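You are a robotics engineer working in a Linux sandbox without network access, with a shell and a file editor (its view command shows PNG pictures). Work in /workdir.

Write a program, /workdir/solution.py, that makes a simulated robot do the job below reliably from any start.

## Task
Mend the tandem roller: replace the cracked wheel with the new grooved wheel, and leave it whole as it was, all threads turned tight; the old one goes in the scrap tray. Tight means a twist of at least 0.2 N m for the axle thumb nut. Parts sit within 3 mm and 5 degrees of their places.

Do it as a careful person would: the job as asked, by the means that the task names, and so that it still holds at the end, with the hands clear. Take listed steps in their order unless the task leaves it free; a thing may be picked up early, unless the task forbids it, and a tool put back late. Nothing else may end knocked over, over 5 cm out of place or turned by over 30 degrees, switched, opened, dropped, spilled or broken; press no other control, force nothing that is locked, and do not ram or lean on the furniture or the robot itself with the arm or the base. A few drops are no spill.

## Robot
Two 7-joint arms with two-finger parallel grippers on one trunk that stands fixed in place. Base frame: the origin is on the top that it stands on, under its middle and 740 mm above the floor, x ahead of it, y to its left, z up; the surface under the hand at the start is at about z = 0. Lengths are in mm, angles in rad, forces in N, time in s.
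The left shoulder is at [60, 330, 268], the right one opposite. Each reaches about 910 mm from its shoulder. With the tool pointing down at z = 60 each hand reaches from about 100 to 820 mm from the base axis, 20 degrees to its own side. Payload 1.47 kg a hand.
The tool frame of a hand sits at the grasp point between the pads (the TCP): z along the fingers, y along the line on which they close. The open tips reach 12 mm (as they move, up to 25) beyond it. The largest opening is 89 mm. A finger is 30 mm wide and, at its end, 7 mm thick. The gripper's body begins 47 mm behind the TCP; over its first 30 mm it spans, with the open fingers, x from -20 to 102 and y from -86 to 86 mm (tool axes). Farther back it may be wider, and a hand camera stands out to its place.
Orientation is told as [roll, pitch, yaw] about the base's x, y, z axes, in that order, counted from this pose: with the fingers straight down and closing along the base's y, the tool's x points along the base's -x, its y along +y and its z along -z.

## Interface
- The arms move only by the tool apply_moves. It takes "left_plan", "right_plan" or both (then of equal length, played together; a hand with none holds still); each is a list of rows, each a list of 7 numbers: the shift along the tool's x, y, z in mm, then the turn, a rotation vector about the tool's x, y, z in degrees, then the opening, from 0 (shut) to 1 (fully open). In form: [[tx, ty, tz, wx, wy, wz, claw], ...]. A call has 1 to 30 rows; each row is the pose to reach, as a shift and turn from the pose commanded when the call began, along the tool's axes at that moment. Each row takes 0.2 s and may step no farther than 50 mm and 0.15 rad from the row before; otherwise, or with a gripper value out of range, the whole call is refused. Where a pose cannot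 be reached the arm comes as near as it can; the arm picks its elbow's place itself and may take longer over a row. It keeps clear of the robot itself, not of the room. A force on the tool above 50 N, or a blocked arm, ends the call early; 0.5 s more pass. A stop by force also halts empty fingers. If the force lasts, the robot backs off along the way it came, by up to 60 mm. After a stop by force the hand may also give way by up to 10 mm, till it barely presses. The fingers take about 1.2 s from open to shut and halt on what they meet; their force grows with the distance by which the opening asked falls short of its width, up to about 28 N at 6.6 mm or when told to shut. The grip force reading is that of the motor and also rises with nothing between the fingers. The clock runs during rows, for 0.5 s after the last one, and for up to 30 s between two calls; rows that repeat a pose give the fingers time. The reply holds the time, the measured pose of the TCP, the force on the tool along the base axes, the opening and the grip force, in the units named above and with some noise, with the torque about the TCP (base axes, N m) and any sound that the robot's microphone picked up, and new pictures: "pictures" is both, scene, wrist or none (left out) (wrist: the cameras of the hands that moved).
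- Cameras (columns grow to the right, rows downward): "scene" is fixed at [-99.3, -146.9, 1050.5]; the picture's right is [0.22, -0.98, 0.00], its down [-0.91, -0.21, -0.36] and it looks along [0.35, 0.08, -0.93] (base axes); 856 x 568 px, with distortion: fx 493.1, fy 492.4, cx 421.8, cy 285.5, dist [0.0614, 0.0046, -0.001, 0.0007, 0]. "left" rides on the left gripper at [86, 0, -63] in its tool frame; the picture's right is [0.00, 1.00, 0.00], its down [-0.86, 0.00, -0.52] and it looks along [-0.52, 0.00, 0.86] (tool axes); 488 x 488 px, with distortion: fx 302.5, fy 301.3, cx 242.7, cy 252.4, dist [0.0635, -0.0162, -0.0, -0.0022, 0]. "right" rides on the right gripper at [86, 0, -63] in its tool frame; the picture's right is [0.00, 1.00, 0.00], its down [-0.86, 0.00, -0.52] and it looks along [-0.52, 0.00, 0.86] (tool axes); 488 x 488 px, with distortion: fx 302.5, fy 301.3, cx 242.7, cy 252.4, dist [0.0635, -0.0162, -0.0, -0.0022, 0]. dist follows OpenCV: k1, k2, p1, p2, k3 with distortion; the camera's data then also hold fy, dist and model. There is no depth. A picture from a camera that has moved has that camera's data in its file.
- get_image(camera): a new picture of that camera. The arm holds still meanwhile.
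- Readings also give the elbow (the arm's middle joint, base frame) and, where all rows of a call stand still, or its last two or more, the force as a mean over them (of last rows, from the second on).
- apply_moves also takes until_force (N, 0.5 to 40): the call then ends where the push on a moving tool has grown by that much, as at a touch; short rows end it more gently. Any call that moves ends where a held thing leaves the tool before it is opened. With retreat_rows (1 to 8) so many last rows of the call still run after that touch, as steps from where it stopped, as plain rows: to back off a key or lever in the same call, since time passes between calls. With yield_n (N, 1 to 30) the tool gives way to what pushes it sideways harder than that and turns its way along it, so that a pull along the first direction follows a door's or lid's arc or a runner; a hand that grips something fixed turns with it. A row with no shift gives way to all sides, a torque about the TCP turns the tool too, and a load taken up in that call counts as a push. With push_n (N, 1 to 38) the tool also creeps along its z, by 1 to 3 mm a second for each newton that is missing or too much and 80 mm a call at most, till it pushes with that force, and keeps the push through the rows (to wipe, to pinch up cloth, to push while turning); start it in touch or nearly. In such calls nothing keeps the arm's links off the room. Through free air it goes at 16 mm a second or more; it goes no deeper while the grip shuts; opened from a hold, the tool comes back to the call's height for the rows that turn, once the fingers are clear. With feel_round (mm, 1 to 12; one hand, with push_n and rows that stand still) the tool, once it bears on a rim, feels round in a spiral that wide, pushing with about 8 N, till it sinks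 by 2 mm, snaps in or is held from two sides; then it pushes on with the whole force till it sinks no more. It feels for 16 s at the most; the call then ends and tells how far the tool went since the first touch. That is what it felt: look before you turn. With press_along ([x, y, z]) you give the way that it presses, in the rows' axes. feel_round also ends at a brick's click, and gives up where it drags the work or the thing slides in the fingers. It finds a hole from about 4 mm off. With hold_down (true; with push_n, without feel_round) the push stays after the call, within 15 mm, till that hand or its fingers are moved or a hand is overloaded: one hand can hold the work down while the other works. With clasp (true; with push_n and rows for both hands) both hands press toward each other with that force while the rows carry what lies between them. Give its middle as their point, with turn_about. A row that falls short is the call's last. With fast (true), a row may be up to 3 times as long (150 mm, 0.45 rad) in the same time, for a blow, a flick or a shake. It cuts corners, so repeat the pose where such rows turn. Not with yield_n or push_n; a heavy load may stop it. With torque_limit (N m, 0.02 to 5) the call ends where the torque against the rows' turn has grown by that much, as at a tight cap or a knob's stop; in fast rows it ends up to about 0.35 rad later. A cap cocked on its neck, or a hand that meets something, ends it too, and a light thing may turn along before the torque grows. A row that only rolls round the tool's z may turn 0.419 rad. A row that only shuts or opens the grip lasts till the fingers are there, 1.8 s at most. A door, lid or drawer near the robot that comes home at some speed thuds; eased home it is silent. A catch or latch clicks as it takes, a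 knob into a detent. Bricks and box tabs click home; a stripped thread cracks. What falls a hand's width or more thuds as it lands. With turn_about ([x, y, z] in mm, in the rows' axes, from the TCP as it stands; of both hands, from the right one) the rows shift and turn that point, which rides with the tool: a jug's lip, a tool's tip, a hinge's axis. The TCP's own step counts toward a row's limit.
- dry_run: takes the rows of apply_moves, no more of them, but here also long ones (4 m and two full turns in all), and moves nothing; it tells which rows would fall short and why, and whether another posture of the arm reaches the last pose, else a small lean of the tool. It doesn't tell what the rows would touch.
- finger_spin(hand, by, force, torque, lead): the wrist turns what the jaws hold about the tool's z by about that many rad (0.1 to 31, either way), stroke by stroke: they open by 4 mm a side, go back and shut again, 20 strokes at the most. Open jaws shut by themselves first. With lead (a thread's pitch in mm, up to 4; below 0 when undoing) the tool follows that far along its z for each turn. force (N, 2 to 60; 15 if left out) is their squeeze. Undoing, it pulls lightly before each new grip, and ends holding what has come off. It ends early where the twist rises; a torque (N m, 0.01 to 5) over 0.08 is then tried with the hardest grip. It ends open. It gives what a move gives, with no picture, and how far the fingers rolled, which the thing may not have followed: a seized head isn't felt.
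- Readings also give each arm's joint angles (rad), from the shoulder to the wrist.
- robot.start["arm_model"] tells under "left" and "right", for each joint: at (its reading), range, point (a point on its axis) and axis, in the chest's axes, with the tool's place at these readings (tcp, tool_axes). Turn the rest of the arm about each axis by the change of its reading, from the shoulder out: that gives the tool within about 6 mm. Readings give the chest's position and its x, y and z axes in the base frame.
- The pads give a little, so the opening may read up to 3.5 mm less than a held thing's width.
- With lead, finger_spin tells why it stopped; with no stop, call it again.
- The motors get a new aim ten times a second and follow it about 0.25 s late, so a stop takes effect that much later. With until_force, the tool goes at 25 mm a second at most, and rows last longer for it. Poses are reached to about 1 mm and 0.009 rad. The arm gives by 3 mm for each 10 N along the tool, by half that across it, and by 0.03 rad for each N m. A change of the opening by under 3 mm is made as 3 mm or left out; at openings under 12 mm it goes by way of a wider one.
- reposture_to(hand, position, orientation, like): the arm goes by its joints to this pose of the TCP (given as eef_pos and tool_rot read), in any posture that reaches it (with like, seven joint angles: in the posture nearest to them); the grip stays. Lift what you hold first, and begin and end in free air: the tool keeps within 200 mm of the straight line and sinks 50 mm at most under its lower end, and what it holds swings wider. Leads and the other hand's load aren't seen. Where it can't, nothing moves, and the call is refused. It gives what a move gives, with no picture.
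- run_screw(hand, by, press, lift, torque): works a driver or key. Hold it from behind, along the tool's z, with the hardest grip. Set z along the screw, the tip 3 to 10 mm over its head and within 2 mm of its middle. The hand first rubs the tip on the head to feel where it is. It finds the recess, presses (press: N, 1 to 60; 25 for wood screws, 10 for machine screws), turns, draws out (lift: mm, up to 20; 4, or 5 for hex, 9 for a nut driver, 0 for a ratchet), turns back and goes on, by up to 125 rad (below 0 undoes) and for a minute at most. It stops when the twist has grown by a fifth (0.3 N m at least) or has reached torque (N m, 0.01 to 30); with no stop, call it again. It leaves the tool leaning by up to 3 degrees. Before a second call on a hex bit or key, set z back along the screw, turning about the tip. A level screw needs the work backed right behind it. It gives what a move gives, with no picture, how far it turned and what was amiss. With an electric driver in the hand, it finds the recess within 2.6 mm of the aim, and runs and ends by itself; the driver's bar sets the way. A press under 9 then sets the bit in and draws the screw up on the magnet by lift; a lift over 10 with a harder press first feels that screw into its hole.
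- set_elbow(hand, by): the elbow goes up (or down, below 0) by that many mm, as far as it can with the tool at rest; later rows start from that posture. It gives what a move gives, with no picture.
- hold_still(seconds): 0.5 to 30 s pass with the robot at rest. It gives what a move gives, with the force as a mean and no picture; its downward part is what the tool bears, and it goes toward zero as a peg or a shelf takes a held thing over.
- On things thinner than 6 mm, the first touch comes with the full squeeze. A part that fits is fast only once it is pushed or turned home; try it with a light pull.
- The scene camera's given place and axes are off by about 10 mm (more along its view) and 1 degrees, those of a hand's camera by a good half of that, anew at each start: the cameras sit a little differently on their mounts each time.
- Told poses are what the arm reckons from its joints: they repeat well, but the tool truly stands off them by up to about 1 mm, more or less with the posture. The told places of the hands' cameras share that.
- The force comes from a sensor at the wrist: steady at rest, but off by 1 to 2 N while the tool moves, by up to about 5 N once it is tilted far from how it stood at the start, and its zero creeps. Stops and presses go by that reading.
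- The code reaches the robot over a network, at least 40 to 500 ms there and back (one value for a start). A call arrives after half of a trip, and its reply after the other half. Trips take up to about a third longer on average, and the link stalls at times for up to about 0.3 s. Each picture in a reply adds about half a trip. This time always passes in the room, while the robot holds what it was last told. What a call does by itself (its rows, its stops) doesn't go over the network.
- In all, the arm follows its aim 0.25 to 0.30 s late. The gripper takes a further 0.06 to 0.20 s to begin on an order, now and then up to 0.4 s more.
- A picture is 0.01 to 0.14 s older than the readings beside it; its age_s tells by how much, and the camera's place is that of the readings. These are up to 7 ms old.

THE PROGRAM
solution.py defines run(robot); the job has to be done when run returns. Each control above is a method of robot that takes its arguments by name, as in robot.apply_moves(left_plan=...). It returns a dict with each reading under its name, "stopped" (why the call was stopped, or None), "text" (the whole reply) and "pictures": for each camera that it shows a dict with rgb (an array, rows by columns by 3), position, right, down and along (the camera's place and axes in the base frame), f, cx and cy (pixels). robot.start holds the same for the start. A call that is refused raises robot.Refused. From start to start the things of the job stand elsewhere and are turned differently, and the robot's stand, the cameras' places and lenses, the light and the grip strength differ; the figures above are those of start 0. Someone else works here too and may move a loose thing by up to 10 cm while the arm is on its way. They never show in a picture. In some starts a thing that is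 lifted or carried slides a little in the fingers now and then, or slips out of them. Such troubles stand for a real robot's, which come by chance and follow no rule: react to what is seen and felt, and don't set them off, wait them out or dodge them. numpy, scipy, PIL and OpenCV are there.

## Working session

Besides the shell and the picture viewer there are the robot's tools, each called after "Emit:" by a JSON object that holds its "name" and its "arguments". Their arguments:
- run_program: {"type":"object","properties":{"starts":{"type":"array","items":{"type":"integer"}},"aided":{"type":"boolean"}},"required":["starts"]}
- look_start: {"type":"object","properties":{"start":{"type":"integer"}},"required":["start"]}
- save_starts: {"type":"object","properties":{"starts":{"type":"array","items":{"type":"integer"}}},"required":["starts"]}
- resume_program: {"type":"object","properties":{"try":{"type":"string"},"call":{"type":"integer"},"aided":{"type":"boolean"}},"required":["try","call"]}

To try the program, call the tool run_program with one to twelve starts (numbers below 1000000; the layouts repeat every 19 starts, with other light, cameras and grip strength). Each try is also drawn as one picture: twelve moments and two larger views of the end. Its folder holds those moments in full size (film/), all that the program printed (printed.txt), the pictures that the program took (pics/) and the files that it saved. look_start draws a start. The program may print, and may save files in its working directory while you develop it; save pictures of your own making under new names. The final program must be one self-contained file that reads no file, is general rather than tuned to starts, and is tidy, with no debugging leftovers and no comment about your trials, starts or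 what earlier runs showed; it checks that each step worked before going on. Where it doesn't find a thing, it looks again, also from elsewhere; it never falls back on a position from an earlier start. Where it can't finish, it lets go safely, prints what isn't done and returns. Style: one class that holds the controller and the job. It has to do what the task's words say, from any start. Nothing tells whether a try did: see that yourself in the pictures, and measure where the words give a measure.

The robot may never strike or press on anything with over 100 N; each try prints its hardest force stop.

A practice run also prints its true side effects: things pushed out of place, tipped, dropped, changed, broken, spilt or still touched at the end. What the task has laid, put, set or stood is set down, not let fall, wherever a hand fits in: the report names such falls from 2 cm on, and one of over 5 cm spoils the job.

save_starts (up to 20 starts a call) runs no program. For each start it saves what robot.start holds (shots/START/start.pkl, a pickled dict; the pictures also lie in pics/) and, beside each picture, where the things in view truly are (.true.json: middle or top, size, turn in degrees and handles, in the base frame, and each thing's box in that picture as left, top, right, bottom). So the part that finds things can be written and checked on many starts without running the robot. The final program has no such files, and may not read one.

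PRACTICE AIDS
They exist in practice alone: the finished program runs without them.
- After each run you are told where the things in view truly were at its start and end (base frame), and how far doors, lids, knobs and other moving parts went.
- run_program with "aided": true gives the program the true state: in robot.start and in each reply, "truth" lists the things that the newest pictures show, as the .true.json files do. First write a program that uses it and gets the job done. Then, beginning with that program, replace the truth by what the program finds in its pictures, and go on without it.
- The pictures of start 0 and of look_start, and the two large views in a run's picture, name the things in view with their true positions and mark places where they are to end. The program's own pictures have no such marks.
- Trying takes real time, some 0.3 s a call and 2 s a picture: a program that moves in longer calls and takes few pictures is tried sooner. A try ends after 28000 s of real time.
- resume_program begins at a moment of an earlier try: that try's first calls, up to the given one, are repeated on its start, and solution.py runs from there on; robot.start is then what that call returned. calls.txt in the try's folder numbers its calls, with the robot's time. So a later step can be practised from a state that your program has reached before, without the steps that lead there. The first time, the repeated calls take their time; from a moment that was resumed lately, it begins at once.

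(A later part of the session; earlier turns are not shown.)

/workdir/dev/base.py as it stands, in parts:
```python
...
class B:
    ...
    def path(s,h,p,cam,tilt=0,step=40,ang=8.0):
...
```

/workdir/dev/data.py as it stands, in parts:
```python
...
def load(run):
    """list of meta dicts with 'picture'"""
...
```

Emit:
{"name": "run_program", "arguments": {"starts": [400007,400028,400050,400074,400084,400108,400133,400154,400162,400187,400212,400234]}}

```text
start 400007: the program ran to its end; ended at 798 s after 519 calls; force stops 0; side effects: none; picture: runs/051_start400007/film.png
truly, at the start (base frame, mm): grooved wheel middle [317.0, 239.0, 7.0], turned 117.0 degrees; grooved wheel middle [135.0, 61.0, 13.0], turned -90.0 degrees; carriage cover middle [143.0, 100.0, 34.0], turned -90.0 degrees; axle thumb nut middle [135.0, 139.0, 45.0], turned -90.0 degrees; axle thumb nut middle [135.0, 61.0, 45.0], turned -90.0 degrees; cracked wheel middle [135.0, 139.0, 13.0], turned -90.0 degrees; scrap tray top [120.0, -200.0, 4.0], turned -90.0 degrees; leaflet middle [494.0, 183.0, 133.0], turned -85.0 degrees; short offcut middle [755.0, -146.0, 422.0], turned 88.0 degrees; gasket reel middle [850.0, -400.0, 464.0], turned 94.0 degrees; short offcut middle [820.0, -134.0, 422.0], turned 89.0 degrees; short offcut middle [885.0, -147.0, 422.0], turned 93.0 degrees
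truly, at the end (base frame, mm): grooved wheel middle [135.0, 139.0, 13.0], turned 149.0 degrees; grooved wheel middle [135.0, 61.0, 13.0], turned -95.0 degrees; carriage cover middle [143.0, 100.0, 33.0], turned -91.0 degrees; axle thumb nut middle [135.0, 139.0, 45.0], turned 18.0 degrees; axle thumb nut middle [135.0, 61.0, 45.0], turned -128.0 degrees; cracked wheel middle [121.0, -187.0, 11.0], turned -90.0 degrees; scrap tray top [121.0, -199.0, 4.0], turned -90.0 degrees; short offcut middle [755.0, -146.0, 422.0], turned 88.0 degrees; gasket reel middle [850.0, -400.0, 464.0], turned 94.0 degrees; short offcut middle [820.0, -134.0, 422.0], turned 89.0 degrees; spline coil middle [850.0, 515.0, 434.0], turned 85.0 degrees
The roller is mended, and the cracked wheel lies in the scrap tray.

start 400028: the program ran to its end; ended at 694 s after 471 calls; force stops 0; side effects: none; picture: runs/051_start400028/film.png
truly, at the start (base frame, mm): grooved wheel middle [269.0, 237.0, 7.0], turned 64.0 degrees; grooved wheel middle [185.0, 61.0, 13.0], turned -90.0 degrees; carriage cover middle [193.0, 100.0, 34.0], turned -90.0 degrees; axle thumb nut middle [185.0, 139.0, 45.0], turned -90.0 degrees; axle thumb nut middle [185.0, 61.0, 45.0], turned -90.0 degrees; cracked wheel middle [185.0, 139.0, 13.0], turned -90.0 degrees; scrap tray top [170.0, -200.0, 4.0], turned -90.0 degrees; leaflet middle [517.0, 10.0, 133.0], turned -89.0 degrees; tandem roller carriage middle [193.0, 100.0, 24.0], turned -90.0 degrees
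truly, at the end (base frame, mm): grooved wheel middle [185.0, 139.0, 13.0], turned 53.0 degrees; grooved wheel middle [185.0, 60.0, 13.0], turned -90.0 degrees; carriage cover middle [193.0, 99.0, 33.0], turned -91.0 degrees; axle thumb nut middle [185.0, 139.0, 45.0], turned -6.0 degrees; axle thumb nut middle [185.0, 61.0, 45.0], turned -73.0 degrees; cracked wheel middle [170.0, -188.0, 11.0], turned -88.0 degrees; scrap tray top [170.0, -199.0, 4.0], turned -90.0 degrees
The roller is mended, and the cracked wheel lies in the scrap tray.

start 400050: the program ran to its end; ended at 1011 s after 753 calls; force stops 0; side effects: none; picture: runs/051_start400050/film.png
truly, at the start (base frame, mm): grooved wheel middle [296.0, 436.0, 7.0], turned 127.0 degrees; spacer collar middle [185.0, 289.0, 25.0], turned -90.0 degrees; grooved wheel middle [185.0, 211.0, 13.0], turned -90.0 degrees; spacer collar middle [185.0, 211.0, 25.0], turned -90.0 degrees; carriage cover middle [193.0, 250.0, 34.0], turned -90.0 degrees; axle thumb nut middle [185.0, 289.0, 45.0], turned -90.0 degrees; axle thumb nut middle [185.0, 211.0, 45.0], turned -90.0 degrees; cracked wheel middle [185.0, 289.0, 13.0], turned -90.0 degrees; scrap tray top [170.0, -50.0, 4.0], turned -90.0 degrees; leaflet middle [523.0, 240.0, 133.0], turned -97.0 degrees; tandem roller carriage middle [193.0, 250.0, 24.0], turned -90.0 degrees; scrap tray middle [170.0, -50.0, 15.0], turned -90.0 degrees; short offcut middle [805.0, 4.0, 422.0], turned 88.0 degrees
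truly, at the end (base frame, mm): grooved wheel middle [185.0, 289.0, 13.0], turned 97.0 degrees; spacer collar middle [185.0, 289.0, 25.0], turned -71.0 degrees; grooved wheel middle [185.0, 211.0, 13.0], turned -90.0 degrees; spacer collar middle [185.0, 211.0, 25.0], turned -90.0 degrees; carriage cover middle [193.0, 250.0, 33.0], turned -91.0 degrees; axle thumb nut middle [185.0, 289.0, 45.0], turned -132.0 degrees; axle thumb nut middle [185.0, 211.0, 45.0], turned -145.0 degrees; cracked wheel middle [169.0, -50.0, 11.0], turned -85.0 degrees; scrap tray top [170.0, -50.0, 4.0], turned -90.0 degrees; leaflet middle [523.0, 240.0, 133.0], turned -97.0 degrees
The roller is mended, and the cracked wheel lies in the scrap tray.

start 400074: the program ran to its end; ended at 797 s after 446 calls; force stops 0; side effects: none; picture: runs/051_start400074/film.png
truly, at the start (base frame, mm): grooved wheel middle [323.0, 131.0, 7.0], turned -101.0 degrees; grooved wheel middle [235.0, -189.0, 13.0], turned -90.0 degrees; carriage cover middle [243.0, -150.0, 34.0], turned -90.0 degrees; axle thumb nut middle [235.0, -111.0, 45.0], turned -90.0 degrees; axle thumb nut middle [235.0, -189.0, 45.0], turned -90.0 degrees; cracked wheel middle [235.0, -111.0, 13.0], turned -90.0 degrees; scrap tray top [220.0, -450.0, 4.0], turned -90.0 degrees; leaflet middle [561.0, -165.0, 133.0], turned -87.0 degrees; tandem roller carriage middle [243.0, -150.0, 24.0], turned -90.0 degrees; scrap tray middle [220.0, -450.0, 15.0], turned -90.0 degrees
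truly, at the end (base frame, mm): grooved wheel middle [235.0, -112.0, 13.0], turned -60.0 degrees; grooved wheel middle [235.0, -190.0, 13.0], turned -88.0 degrees; carriage cover middle [244.0, -150.0, 33.0], turned -90.0 degrees; axle thumb nut middle [235.0, -111.0, 45.0], turned 7.0 degrees; axle thumb nut middle [235.0, -189.0, 45.0], turned 19.0 degrees; cracked wheel middle [220.0, -451.0, 11.0], turned -90.0 degrees; scrap tray top [220.0, -450.0, 4.0], turned -90.0 degrees
The roller is mended, and the cracked wheel lies in the scrap tray.

start 400084: the program ran to its end; ended at 844 s after 511 calls; force stops 0; side effects: none; picture: runs/051_start400084/film.png
truly, at the start (base frame, mm): grooved wheel middle [679.0, 167.0, 7.0], turned 22.0 degrees; spacer collar middle [589.0, 65.0, 25.0], turned 180.0 degrees; grooved wheel middle [511.0, 65.0, 13.0], turned 180.0 degrees; spacer collar middle [511.0, 65.0, 25.0], turned 180.0 degrees; carriage cover middle [550.0, 57.0, 34.0], turned 180.0 degrees; axle thumb nut middle [589.0, 65.0, 45.0], turned 180.0 degrees; axle thumb nut middle [511.0, 65.0, 45.0], turned 180.0 degrees; cracked wheel middle [589.0, 65.0, 13.0], turned 180.0 degrees; scrap tray top [250.0, 80.0, 4.0], turned 180.0 degrees; leaflet middle [667.0, -162.0, 133.0], turned -175.0 degrees; tandem roller carriage middle [550.0, 57.0, 24.0], turned 180.0 degrees; scrap tray middle [250.0, 80.0, 15.0], turned 180.0 degrees
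truly, at the end (base frame, mm): grooved wheel middle [588.0, 64.0, 13.0], turned -39.0 degrees; spacer collar middle [588.0, 64.0, 25.0], turned 130.0 degrees; grooved wheel middle [510.0, 65.0, 13.0], turned 180.0 degrees; spacer collar middle [510.0, 65.0, 25.0], turned 180.0 degrees; carriage cover middle [549.0, 57.0, 33.0], turned 179.0 degrees; axle thumb nut middle [589.0, 65.0, 45.0], turned -127.0 degrees; axle thumb nut middle [511.0, 65.0, 45.0], turned -48.0 degrees; cracked wheel middle [249.0, 80.0, 11.0], turned 0.0 degrees; scrap tray top [250.0, 80.0, 4.0], turned 180.0 degrees; short offcut middle [304.0, -555.0, 422.0], turned -2.0 degrees; short offcut middle [316.0, -620.0, 422.0], turned -1.0 degrees; short offcut middle [303.0, -685.0, 422.0], turned 3.0 degrees
The roller is mended, and the cracked wheel lies in the scrap tray.

start 400108: the program ran to its end; ended at 890 s after 489 calls; force stops 0; side effects: none; picture: runs/051_start400108/film.png
truly, at the start (base frame, mm): grooved wheel middle [339.0, 81.0, 7.0], turned -165.0 degrees; spacer collar middle [511.0, -65.0, 25.0], turned 0.0 degrees; grooved wheel middle [589.0, -65.0, 13.0], turned 0.0 degrees; spacer collar middle [589.0, -65.0, 25.0], turned 0.0 degrees; carriage cover middle [550.0, -57.0, 34.0], turned 0.0 degrees; axle thumb nut middle [511.0, -65.0, 45.0], turned 0.0 degrees; axle thumb nut middle [589.0, -65.0, 45.0], turned 0.0 degrees; cracked wheel middle [511.0, -65.0, 13.0], turned 0.0 degrees; scrap tray top [850.0, -80.0, 4.0], turned 0.0 degrees; leaflet middle [661.0, 203.0, 133.0], turned -10.0 degrees; tandem roller carriage middle [550.0, -57.0, 24.0], turned 0.0 degrees
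truly, at the end (base frame, mm): grooved wheel middle [511.0, -64.0, 13.0], turned 96.0 degrees; spacer collar middle [511.0, -64.0, 25.0], turned -71.0 degrees; grooved wheel middle [589.0, -64.0, 13.0], turned 0.0 degrees; spacer collar middle [589.0, -64.0, 25.0], turned 0.0 degrees; carriage cover middle [550.0, -56.0, 33.0], turned 0.0 degrees; axle thumb nut middle [511.0, -64.0, 45.0], turned 58.0 degrees; axle thumb nut middle [589.0, -64.0, 45.0], turned 30.0 degrees; cracked wheel middle [850.0, -79.0, 11.0], turned -174.0 degrees; short offcut middle [796.0, 555.0, 422.0], turned 178.0 degrees; short offcut middle [784.0, 620.0, 422.0], turned 179.0 degrees
The roller is mended, and the cracked wheel lies in the scrap tray.

start 400133: the program ran to its end; ended at 841 s after 481 calls; force stops 0; side effects: none; picture: runs/051_start400133/film.png
truly, at the start (base frame, mm): grooved wheel middle [143.0, -9.0, 7.0], turned 161.0 degrees; spacer collar middle [411.0, -65.0, 25.0], turned 0.0 degrees; grooved wheel middle [489.0, -65.0, 13.0], turned 0.0 degrees; spacer collar middle [489.0, -65.0, 25.0], turned 0.0 degrees; carriage cover middle [450.0, -57.0, 34.0], turned 0.0 degrees; axle thumb nut middle [411.0, -65.0, 45.0], turned 0.0 degrees; axle thumb nut middle [489.0, -65.0, 45.0], turned 0.0 degrees; cracked wheel middle [411.0, -65.0, 13.0], turned 0.0 degrees; scrap tray top [750.0, -80.0, 4.0], turned 0.0 degrees; leaflet middle [585.0, 208.0, 133.0], turned 19.0 degrees; tandem roller carriage middle [450.0, -57.0, 24.0], turned 0.0 degrees; scrap tray middle [750.0, -80.0, 15.0], turned 0.0 degrees
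truly, at the end (base frame, mm): grooved wheel middle [411.0, -65.0, 13.0], turned 72.0 degrees; spacer collar middle [411.0, -65.0, 25.0], turned -15.0 degrees; grooved wheel middle [489.0, -65.0, 13.0], turned 0.0 degrees; spacer collar middle [489.0, -65.0, 25.0], turned 0.0 degrees; carriage cover middle [451.0, -57.0, 33.0], turned -1.0 degrees; axle thumb nut middle [411.0, -65.0, 45.0], turned 65.0 degrees; axle thumb nut middle [489.0, -65.0, 45.0], turned 60.0 degrees; cracked wheel middle [737.0, -81.0, 11.0], turned -180.0 degrees; short offcut middle [696.0, 555.0, 422.0], turned 178.0 degrees; short offcut middle [684.0, 620.0, 422.0], turned 179.0 degrees; short offcut middle [697.0, 685.0, 422.0], turned -177.0 degrees
The roller is mended, and the cracked wheel lies in the scrap tray.

start 400154: the program ran to its end; ended at 760 s after 460 calls; force stops 0; side effects: none; picture: runs/051_start400154/film.png
truly, at the start (base frame, mm): grooved wheel middle [188.0, -94.0, 7.0], turned -79.0 degrees; grooved wheel middle [389.0, -65.0, 13.0], turned 0.0 degrees; carriage cover middle [350.0, -57.0, 34.0], turned 0.0 degrees; axle thumb nut middle [311.0, -65.0, 45.0], turned 0.0 degrees; axle thumb nut middle [389.0, -65.0, 45.0], turned 0.0 degrees; cracked wheel middle [311.0, -65.0, 13.0], turned 0.0 degrees; scrap tray top [650.0, -80.0, 4.0], turned 0.0 degrees; leaflet middle [481.0, 155.0, 133.0], turned 8.0 degrees; tandem roller carriage middle [350.0, -57.0, 24.0], turned 0.0 degrees; scrap tray middle [650.0, -80.0, 15.0], turned 0.0 degrees
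truly, at the end (base frame, mm): grooved wheel middle [311.0, -65.0, 13.0], turned -137.0 degrees; grooved wheel middle [389.0, -65.0, 13.0], turned 0.0 degrees; carriage cover middle [350.0, -57.0, 33.0], turned 0.0 degrees; axle thumb nut middle [311.0, -65.0, 45.0], turned -30.0 degrees; axle thumb nut middle [389.0, -65.0, 45.0], turned 68.0 degrees; cracked wheel middle [650.0, -80.0, 11.0], turned 179.0 degrees; scrap tray top [650.0, -80.0, 4.0], turned 0.0 degrees; short offcut middle [596.0, 555.0, 422.0], turned 178.0 degrees; short offcut middle [584.0, 620.0, 422.0], turned 179.0 degrees; short offcut middle [596.0, 685.0, 422.0], turned -177.0 degrees
The roller is mended, and the cracked wheel lies in the scrap tray.

start 400162: the program ran to its end; ended at 866 s after 490 calls; force stops 0; side effects: none; picture: runs/051_start400162/film.png
truly, at the start (base frame, mm): grooved wheel middle [715.0, 26.0, 7.0], turned 53.0 degrees; spacer collar middle [589.0, 65.0, 25.0], turned -180.0 degrees; grooved wheel middle [511.0, 65.0, 13.0], turned 180.0 degrees; spacer collar middle [511.0, 65.0, 25.0], turned 180.0 degrees; carriage cover middle [550.0, 57.0, 34.0], turned -180.0 degrees; axle thumb nut middle [589.0, 65.0, 45.0], turned -180.0 degrees; axle thumb nut middle [511.0, 65.0, 45.0], turned -180.0 degrees; cracked wheel middle [589.0, 65.0, 13.0], turned 180.0 degrees; scrap tray top [250.0, 80.0, 4.0], turned 180.0 degrees; scrap tray middle [250.0, 80.0, 15.0], turned 180.0 degrees; tandem roller carriage middle [550.0, 57.0, 24.0], turned 180.0 degrees; leaflet middle [659.0, -190.0, 133.0], turned -164.0 degrees
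truly, at the end (base frame, mm): grooved wheel middle [588.0, 64.0, 13.0], turned -30.0 degrees; spacer collar middle [588.0, 64.0, 25.0], turned 38.0 degrees; grooved wheel middle [510.0, 64.0, 13.0], turned -180.0 degrees; spacer collar middle [510.0, 64.0, 25.0], turned -180.0 degrees; carriage cover middle [550.0, 57.0, 33.0], turned 180.0 degrees; axle thumb nut middle [588.0, 64.0, 45.0], turned -156.0 degrees; axle thumb nut middle [510.0, 64.0, 45.0], turned -41.0 degrees; cracked wheel middle [249.0, 77.0, 11.0], turned -1.0 degrees; scrap tray top [250.0, 80.0, 4.0], turned -180.0 degrees; short offcut middle [304.0, -555.0, 422.0], turned -2.0 degrees; short offcut middle [316.0, -620.0, 422.0], turned -1.0 degrees; short offcut middle [303.0, -685.0, 422.0], turned 3.0 degrees
The roller is mended, and the cracked wheel lies in the scrap tray.

start 400187: the program ran to its end; ended at 681 s after 460 calls; force stops 0; side effects: none; picture: runs/051_start400187/film.png
truly, at the start (base frame, mm): grooved wheel middle [66.0, 173.0, 7.0], turned 85.0 degrees; grooved wheel middle [185.0, 61.0, 13.0], turned -90.0 degrees; carriage cover middle [193.0, 100.0, 34.0], turned -90.0 degrees; axle thumb nut middle [185.0, 139.0, 45.0], turned -90.0 degrees; axle thumb nut middle [185.0, 61.0, 45.0], turned -90.0 degrees; cracked wheel middle [185.0, 139.0, 13.0], turned -90.0 degrees; scrap tray top [170.0, -200.0, 4.0], turned -90.0 degrees; leaflet middle [535.0, 32.0, 133.0], turned -81.0 degrees; tandem roller carriage middle [193.0, 100.0, 24.0], turned -90.0 degrees; scrap tray middle [170.0, -200.0, 15.0], turned -90.0 degrees
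truly, at the end (base frame, mm): grooved wheel middle [186.0, 140.0, 13.0], turned -14.0 degrees; grooved wheel middle [185.0, 61.0, 13.0], turned -90.0 degrees; carriage cover middle [193.0, 101.0, 33.0], turned -91.0 degrees; axle thumb nut middle [185.0, 139.0, 45.0], turned -53.0 degrees; axle thumb nut middle [185.0, 61.0, 45.0], turned -110.0 degrees; cracked wheel middle [169.0, -197.0, 11.0], turned -88.0 degrees; scrap tray top [170.0, -200.0, 4.0], turned -90.0 degrees
The roller is mended, and the cracked wheel lies in the scrap tray.

start 400212: the program ran to its end; ended at 883 s after 500 calls; force stops 0; side effects: none; picture: runs/051_start400212/film.png
truly, at the start (base frame, mm): grooved wheel middle [227.0, -111.0, 7.0], turned -144.0 degrees; spacer collar middle [511.0, -65.0, 25.0], turned 0.0 degrees; grooved wheel middle [589.0, -65.0, 13.0], turned 0.0 degrees; spacer collar middle [589.0, -65.0, 25.0], turned 0.0 degrees; carriage cover middle [550.0, -57.0, 34.0], turned 0.0 degrees; axle thumb nut middle [511.0, -65.0, 45.0], turned 0.0 degrees; axle thumb nut middle [589.0, -65.0, 45.0], turned 0.0 degrees; cracked wheel middle [511.0, -65.0, 13.0], turned 0.0 degrees; scrap tray top [850.0, -80.0, 4.0], turned 0.0 degrees; leaflet middle [584.0, 170.0, 133.0], turned -4.0 degrees; tandem roller carriage middle [550.0, -57.0, 24.0], turned 0.0 degrees
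truly, at the end (base frame, mm): grooved wheel middle [511.0, -64.0, 13.0], turned 150.0 degrees; spacer collar middle [511.0, -64.0, 25.0], turned -7.0 degrees; grooved wheel middle [589.0, -65.0, 13.0], turned 1.0 degrees; spacer collar middle [589.0, -65.0, 25.0], turned 5.0 degrees; carriage cover middle [549.0, -57.0, 33.0], turned 1.0 degrees; axle thumb nut middle [510.0, -65.0, 45.0], turned 59.0 degrees; axle thumb nut middle [588.0, -65.0, 45.0], turned 30.0 degrees; cracked wheel middle [850.0, -78.0, 11.0], turned -175.0 degrees; short offcut middle [796.0, 555.0, 422.0], turned 178.0 degrees; short offcut middle [784.0, 620.0, 422.0], turned 179.0 degrees
The roller is mended, and the cracked wheel lies in the scrap tray.

start 400234: the program ran to its end; ended at 1052 s after 770 calls; force stops 0; side effects: none; picture: runs/051_start400234/film.png
truly, at the start (base frame, mm): grooved wheel middle [185.0, 211.0, 13.0], turned -90.0 degrees; carriage cover middle [193.0, 250.0, 34.0], turned -90.0 degrees; axle thumb nut middle [185.0, 289.0, 45.0], turned -90.0 degrees; axle thumb nut middle [185.0, 211.0, 45.0], turned -90.0 degrees; cracked wheel middle [185.0, 289.0, 13.0], turned -90.0 degrees; scrap tray top [170.0, -50.0, 4.0], turned -90.0 degrees; leaflet middle [469.0, 329.0, 133.0], turned -78.0 degrees; tandem roller carriage middle [193.0, 250.0, 24.0], turned -90.0 degrees; scrap tray middle [170.0, -50.0, 15.0], turned -90.0 degrees
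truly, at the end (base frame, mm): grooved wheel middle [186.0, 290.0, 13.0], turned 30.0 degrees; grooved wheel middle [185.0, 211.0, 13.0], turned -90.0 degrees; carriage cover middle [193.0, 250.0, 33.0], turned -91.0 degrees; axle thumb nut middle [185.0, 290.0, 45.0], turned -89.0 degrees; axle thumb nut middle [185.0, 212.0, 45.0], turned -150.0 degrees; cracked wheel middle [169.0, -50.0, 11.0], turned -90.0 degrees; scrap tray top [170.0, -50.0, 4.0], turned -90.0 degrees; leaflet middle [469.0, 329.0, 133.0], turned -78.0 degrees
The roller is mended, and the cracked wheel lies in the scrap tray.
```

```bash
cd /workdir && cmp solution.py /tmp/final_051.py && echo same; head -12 runs/051_start400007/calls.txt | cut -c1-260; echo; for d in runs/051_*; do echo "$d $(cat $d/printed.txt | tr '\n' '|')"; done; echo; cat runs/051_*/calls.txt | cut -c1-400 | sed -E 's/[-0-9.]+/N/g' | sort | uniq -c | sort -rn | head -30
```

```text
same
1 0.3 s dry_run
2 3.4 s apply_moves
3 5.9 s apply_moves
4 6.0 s dry_run
5 7.5 s apply_moves
6 8.6 s reposture_to
7 8.7 s dry_run
8 11.8 s apply_moves
9 14.1 s apply_moves
10 14.3 s dry_run
11 15.8 s apply_moves
12 17.9 s reposture_to

runs/051_start400007 The roller is mended, and the cracked wheel lies in the scrap tray.|
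runs/051_start400028 The roller is mended, and the cracked wheel lies in the scrap tray.|
runs/051_start400050 The roller is mended, and the cracked wheel lies in the scrap tray.|
runs/051_start400074 The roller is mended, and the cracked wheel lies in the scrap tray.|
runs/051_start400084 The roller is mended, and the cracked wheel lies in the scrap tray.|
runs/051_start400108 The roller is mended, and the cracked wheel lies in the scrap tray.|
runs/051_start400133 The roller is mended, and the cracked wheel lies in the scrap tray.|
runs/051_start400154 The roller is mended, and the cracked wheel lies in the scrap tray.|
runs/051_start400162 The roller is mended, and the cracked wheel lies in the scrap tray.|
runs/051_start400187 The roller is mended, and the cracked wheel lies in the scrap tray.|
runs/051_start400212 The roller is mended, and the cracked wheel lies in the scrap tray.|
runs/051_start400234 The roller is mended, and the cracked wheel lies in the scrap tray.|

   4517 N N s apply_moves
   1208 N N s dry_run
    530 N N s get_image
     56 N N s reposture_to
     37 N N s set_elbow
      2 N N s hold_still
```

View /workdir/runs/051_start400050/film.png

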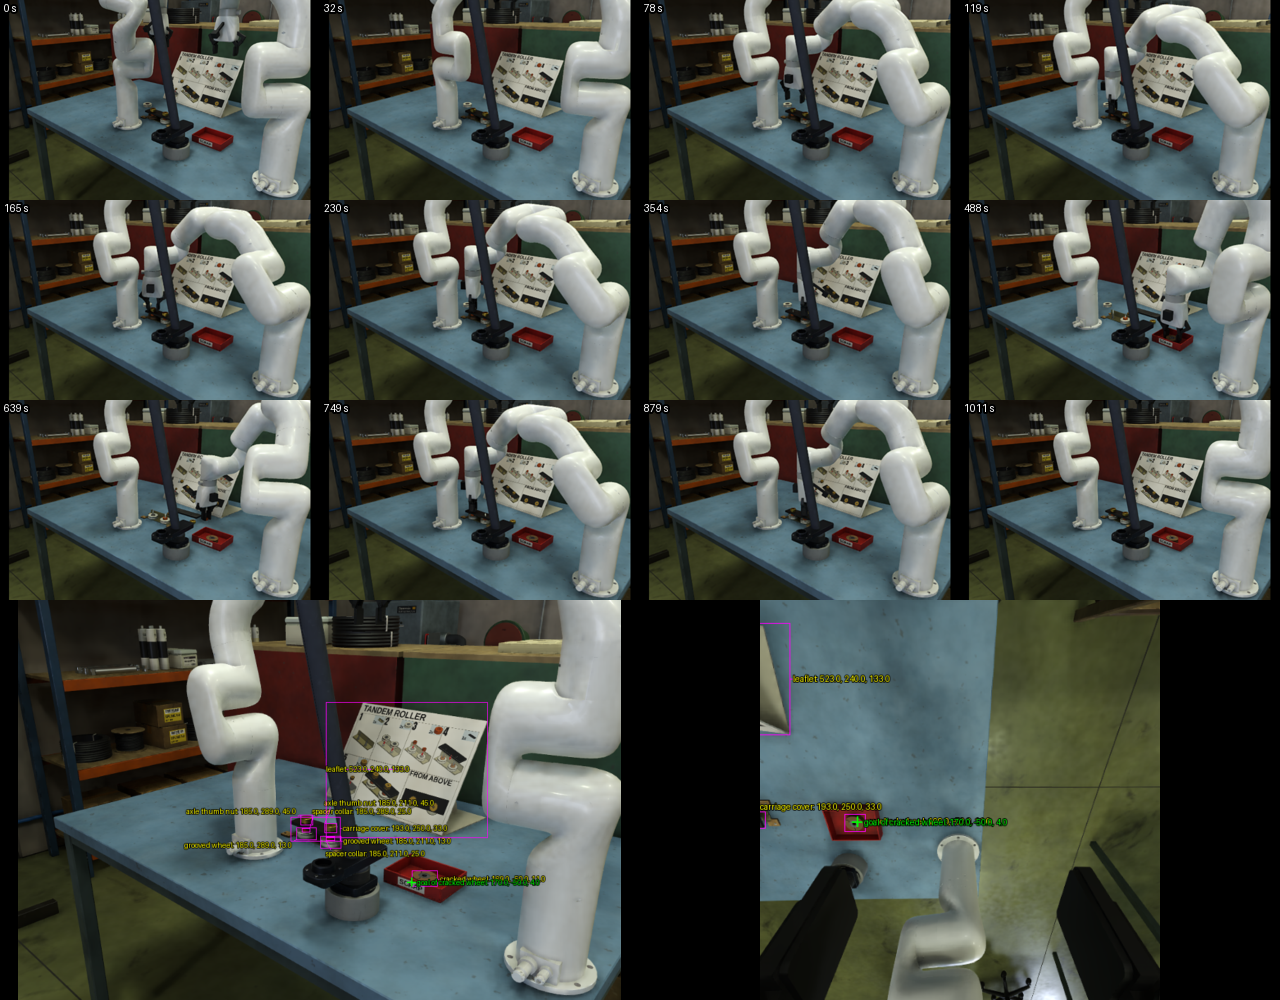

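```bash
cd /workdir && grep -n hold_still runs/051_*/calls.txt; for d in runs/051_*; do echo "$d pics $(ls $d/pics/*.png | wc -l) images at: $(grep get_image $d/calls.txt | awk '{printf "%d ", $2}')"; done; ls runs/051_start400007 runs/051_start400007/pics | head -30
```

```text
runs/051_start400050/calls.txt:301:301 387.7 s hold_still
runs/051_start400050/calls.txt:456:456 583.0 s hold_still
runs/051_start400007 pics 50 images at: 18 21 23 25 27 29 37 39 41 42 44 68 70 73 75 78 80 83 85 88 98 204 303 324 327 354 369 385 389 408 413 418 422 427 432 450 464 474 486 497 510 525 637 651 782 787 791 
runs/051_start400028 pics 44 images at: 19 22 24 25 27 28 36 38 39 41 42 63 65 67 69 72 74 76 78 80 86 187 287 308 310 331 346 360 364 379 391 401 412 422 433 444 552 562 679 683 687 
runs/051_start400050 pics 58 images at: 17 20 22 23 25 26 34 36 37 39 40 62 64 69 71 78 80 82 88 254 372 394 398 402 439 441 466 481 491 506 508 511 513 515 518 520 523 526 533 572 589 593 597 620 634 644 657 667 678 691 856 868 989 996 1003 
runs/051_start400074 pics 44 images at: 21 25 28 30 32 34 44 46 49 51 53 78 81 84 87 91 94 99 102 107 119 227 347 375 378 401 422 439 446 458 471 486 499 516 528 541 651 664 779 784 790 
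runs/051_start400084 pics 50 images at: 19 23 26 28 30 32 41 43 45 47 49 69 72 75 78 81 84 88 91 95 106 216 328 352 358 385 405 421 426 440 454 471 484 496 507 527 532 537 542 547 552 574 694 709 828 834 839 
runs/051_start400108 pics 44 images at: 22 26 29 31 34 36 46 49 51 54 56 80 84 88 91 95 99 102 106 110 120 241 358 387 391 415 441 459 465 482 498 514 528 542 555 573 717 729 871 877 883 
runs/051_start400133 pics 44 images at: 20 25 27 29 31 33 43 45 47 49 52 74 77 80 83 86 90 93 96 99 109 221 338 361 364 392 413 429 436 453 469 486 500 514 526 540 673 689 824 830 835 
runs/051_start400154 pics 44 images at: 18 22 24 26 28 30 39 41 43 46 48 68 71 74 77 80 83 86 89 92 101 212 319 342 345 368 386 402 408 421 438 453 467 479 494 508 628 639 745 750 755 
runs/051_start400162 pics 45 images at: 20 25 27 29 32 34 44 46 48 50 53 73 76 79 83 86 89 94 98 102 113 228 345 370 377 410 433 449 455 485 505 520 536 549 562 574 590 705 718 850 855 861 
runs/051_start400187 pics 46 images at: 17 21 22 24 25 27 34 36 38 39 41 60 63 65 67 69 71 73 76 79 88 185 280 303 305 328 343 355 366 367 393 405 417 429 440 450 459 472 563 574 666 670 676 
runs/051_start400212 pics 44 images at: 21 26 28 31 33 35 45 48 50 52 55 78 82 85 89 92 96 99 103 106 116 233 349 374 378 404 425 442 449 469 484 503 516 530 543 557 710 726 865 871 876 
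runs/051_start400234 pics 53 images at: 17 21 23 24 26 28 36 37 39 41 42 64 66 72 74 78 80 82 89 278 394 418 420 444 461 472 488 492 494 497 501 503 505 509 511 517 560 563 578 591 604 617 628 642 651 878 892 1032 1037 1045 
runs/051_start400007:
calls.txt
film
film.png
pics
printed.txt
solution.py

runs/051_start400007/pics:
000_left.json
000_left.png
000_right.json
000_right.png
000_scene.json
000_scene.png
016_scene.json
016_scene.png
020_left.json
020_left.png
023_left.json
023_left.png
025_left.json
025_left.png
027_left.json
027_left.png
030_left.json
030_left.png
037_right.json
037_right.png
040_right.json
```

```bash
cd /workdir && cat > dev/sheet2.py <<'EOF'
import sys,glob,cv2,numpy as np,os
# run t0 t1 ... -> contact sheet
out=sys.argv[1]; tiles=[]
for spec in sys.argv[2:]:
    run,t0,t1=spec.split(':'); d='runs/'+run
    T={int(l.split()[0]):float(l.split()[1]) for l in open(d+'/calls.txt') if l.split()[0].isdigit()}
    calls=[n for n,l in ((int(l.split()[0]),l) for l in open(d+'/calls.txt')) if 'get_image' in l]
    pics=[p for p in sorted(glob.glob(d+'/pics/*.png'),key=lambda p:int(os.path.basename(p).split('_')[0])) if not os.path.basename(p).startswith('000')]
    for n,p in zip(calls,pics):
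        if float(t0)<=T[n]<=float(t1):
            im=cv2.resize(cv2.imread(p),(300,300)); cv2.putText(im,f'{run[9:]} {T[n]:.0f}s',(4,16),0,0.55,(0,255,255),2); tiles.append(im)
while len(tiles)%5: tiles.append(np.zeros((300,300,3),np.uint8))
cv2.imwrite(out,np.vstack([np.hstack(tiles[i:i+5]) for i in range(0,len(tiles),5)]))
EOF
python3 dev/sheet2.py v/s1.png 051_start400050:370:445 051_start400050:570:660
python3 dev/sheet2.py v/s2.png 051_start400007:400:452 051_start400084:500:580 051_start400187:350:395 051_start400162:500:595
```

```text
(no output)
```

View /workdir/v/s1.png

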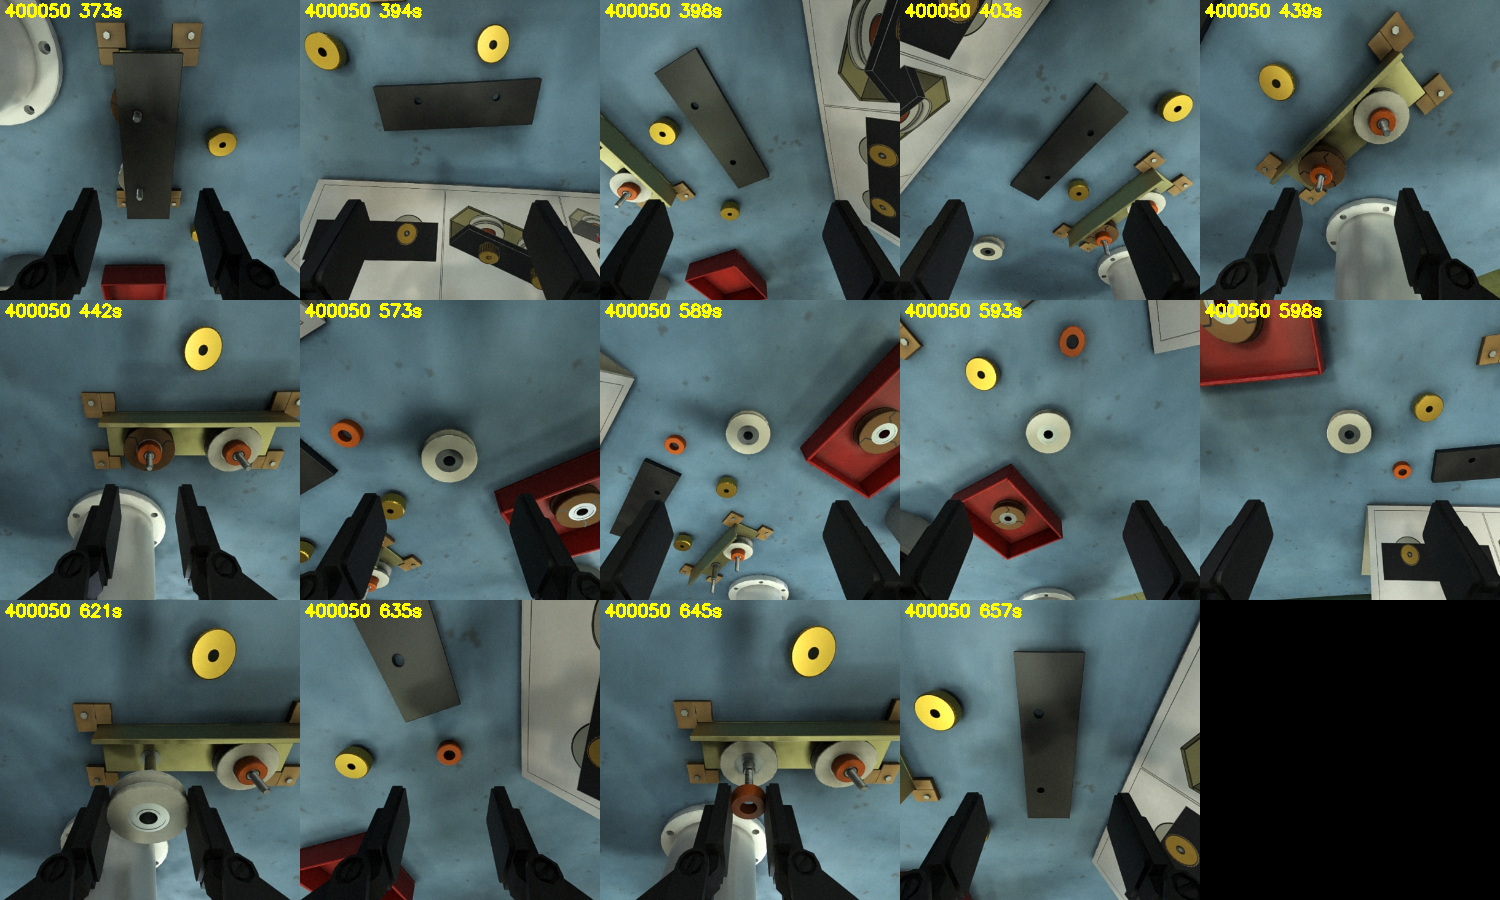

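View /workdir/v/s2.png

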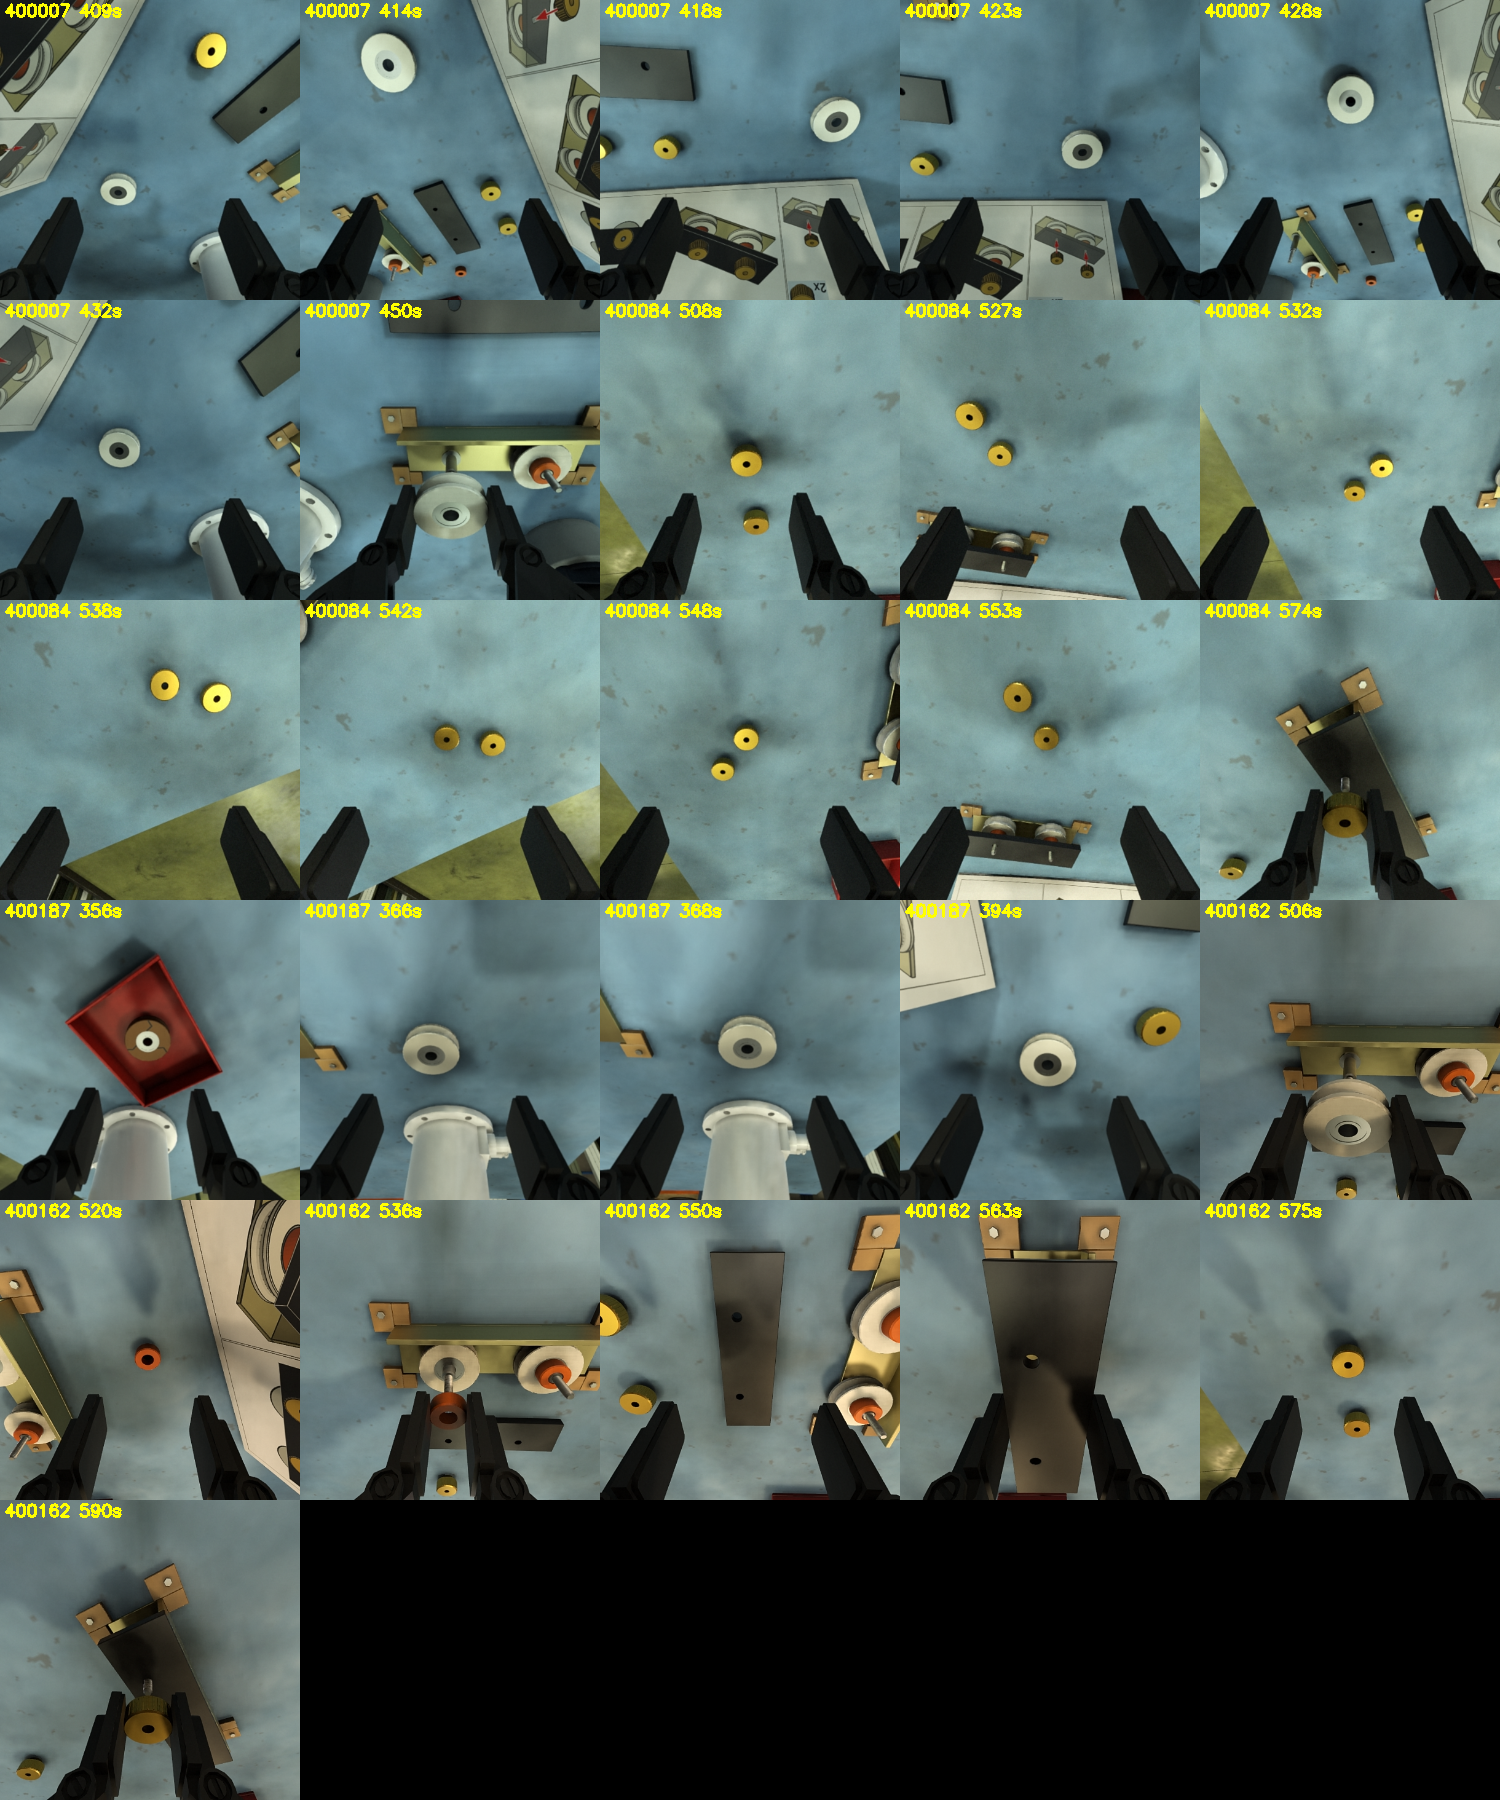

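```bash
cd /workdir && awk '$2>=380 && $2<=410' runs/051_start400007/calls.txt | tr '\n' ';'; echo; echo; awk '$2>=500 && $2<=528' runs/051_start400084/calls.txt | tr '\n' ';'; echo; python3 dev/sheet2.py v/s1.png 051_start400007:380:410 051_start400084:490:530; python3 - <<'EOF'
import json,glob,os
for run,t0,t1 in (('051_start400007',380,452),('051_start400084',490,580)):
    d='runs/'+run
    L=[l.split() for l in open(d+'/calls.txt')]
    calls=[(int(l[0]),float(l[1])) for l in L if 'get_image' in l]
    pics=[p for p in sorted(glob.glob(d+'/pics/*.json'),key=lambda p:int(os.path.basename(p).split('_')[0])) if not os.path.basename(p).startswith('000')]
    for (n,t),p in zip(calls,pics):
        if t0<=t<=t1: j=json.load(open(p)); print(run,t,os.path.basename(p),j.get('position'))
EOF
```

```text
254 380.5 s apply_moves;255 381.8 s apply_moves;256 382.0 s dry_run;257 382.2 s dry_run;258 384.9 s apply_moves;259 385.1 s get_image;260 385.5 s dry_run;261 385.6 s dry_run;262 389.4 s apply_moves;263 389.5 s get_image;264 391.0 s apply_moves;265 392.9 s apply_moves;266 394.0 s apply_moves;267 395.1 s apply_moves;268 396.1 s apply_moves;269 397.2 s apply_moves;270 399.1 s apply_moves;271 400.2 s apply_moves;272 404.3 s apply_moves;273 404.5 s dry_run;274 404.7 s dry_run;275 408.8 s apply_moves;276 408.9 s get_image;277 409.2 s dry_run;278 409.4 s dry_run;

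313 501.7 s apply_moves;314 503.1 s apply_moves;315 504.5 s apply_moves;316 504.8 s dry_run;317 505.1 s dry_run;318 507.5 s apply_moves;319 507.8 s get_image;320 509.4 s apply_moves;321 510.6 s apply_moves;322 511.8 s apply_moves;323 513.0 s apply_moves;324 515.0 s apply_moves;325 516.9 s apply_moves;326 518.3 s apply_moves;327 522.3 s apply_moves;328 522.6 s dry_run;329 522.9 s dry_run;330 527.1 s apply_moves;331 527.4 s get_image;332 527.8 s dry_run;
051_start400007 385.1 300_right.json [175.8, -77.8, 161.8]
051_start400007 389.5 304_right.json [357.4, 306.5, 145.6]
051_start400007 408.9 318_right.json [372.6, 176.6, 198.5]
051_start400007 413.7 322_right.json [351.2, 318.5, 198.6]
051_start400007 418.5 327_right.json [229.7, 238.5, 198.6]
051_start400007 422.8 331_right.json [194.9, 284.3, 198.0]
051_start400007 427.5 335_right.json [310.7, 373.7, 198.8]
051_start400007 432.3 339_right.json [342.2, 231.8, 198.1]
051_start400007 450.4 351_right.json [218.9, 140.2, 146.0]
051_start400084 496.8 354_left.json [635.4, 57.5, 145.7]
051_start400084 507.8 362_left.json [673.9, 256.1, 150.4]
051_start400084 527.4 375_left.json [561.6, 348.0, 197.6]
051_start400084 532.5 379_left.json [674.0, 254.8, 198.2]
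051_start400084 537.7 383_left.json [543.3, 193.5, 198.2]
051_start400084 542.2 387_left.json [493.5, 160.3, 197.3]
051_start400084 547.5 391_left.json [630.1, 212.0, 197.7]
051_start400084 552.8 396_left.json [525.5, 314.0, 198.1]
051_start400084 574.4 407_left.json [663.8, 26.4, 148.4]
```

View /workdir/v/s1.png

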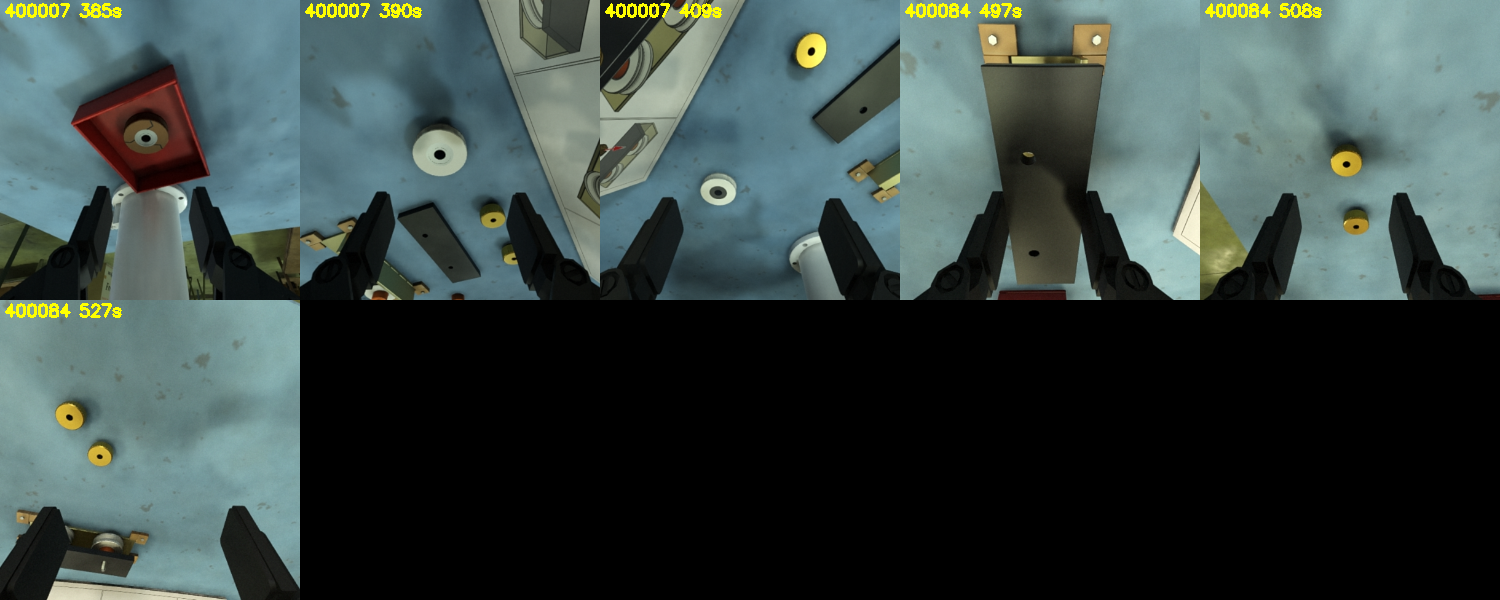

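```bash
cd /workdir && python3 - <<'EOF'
import glob,os,cv2,numpy as np
rows=[]
for s in (400007,400028,400074,400154,400187,400234):
    d=f'runs/051_start{s}'
    pics=sorted(glob.glob(d+'/pics/*.png'),key=lambda p:int(os.path.basename(p).split('_')[0]))
    row=[]
    for p in [pics[-9]]+pics[-3:]:
        im=cv2.resize(cv2.imread(p)[20:400,54:434],(330,330)); cv2.putText(im,f'{s} {os.path.basename(p)[:3]}',(4,16),0,0.55,(0,255,255),2); row.append(im)
    rows.append(np.hstack(row))
cv2.imwrite('v/s1.png',np.vstack(rows))
EOF
```

```text
(no output)
```

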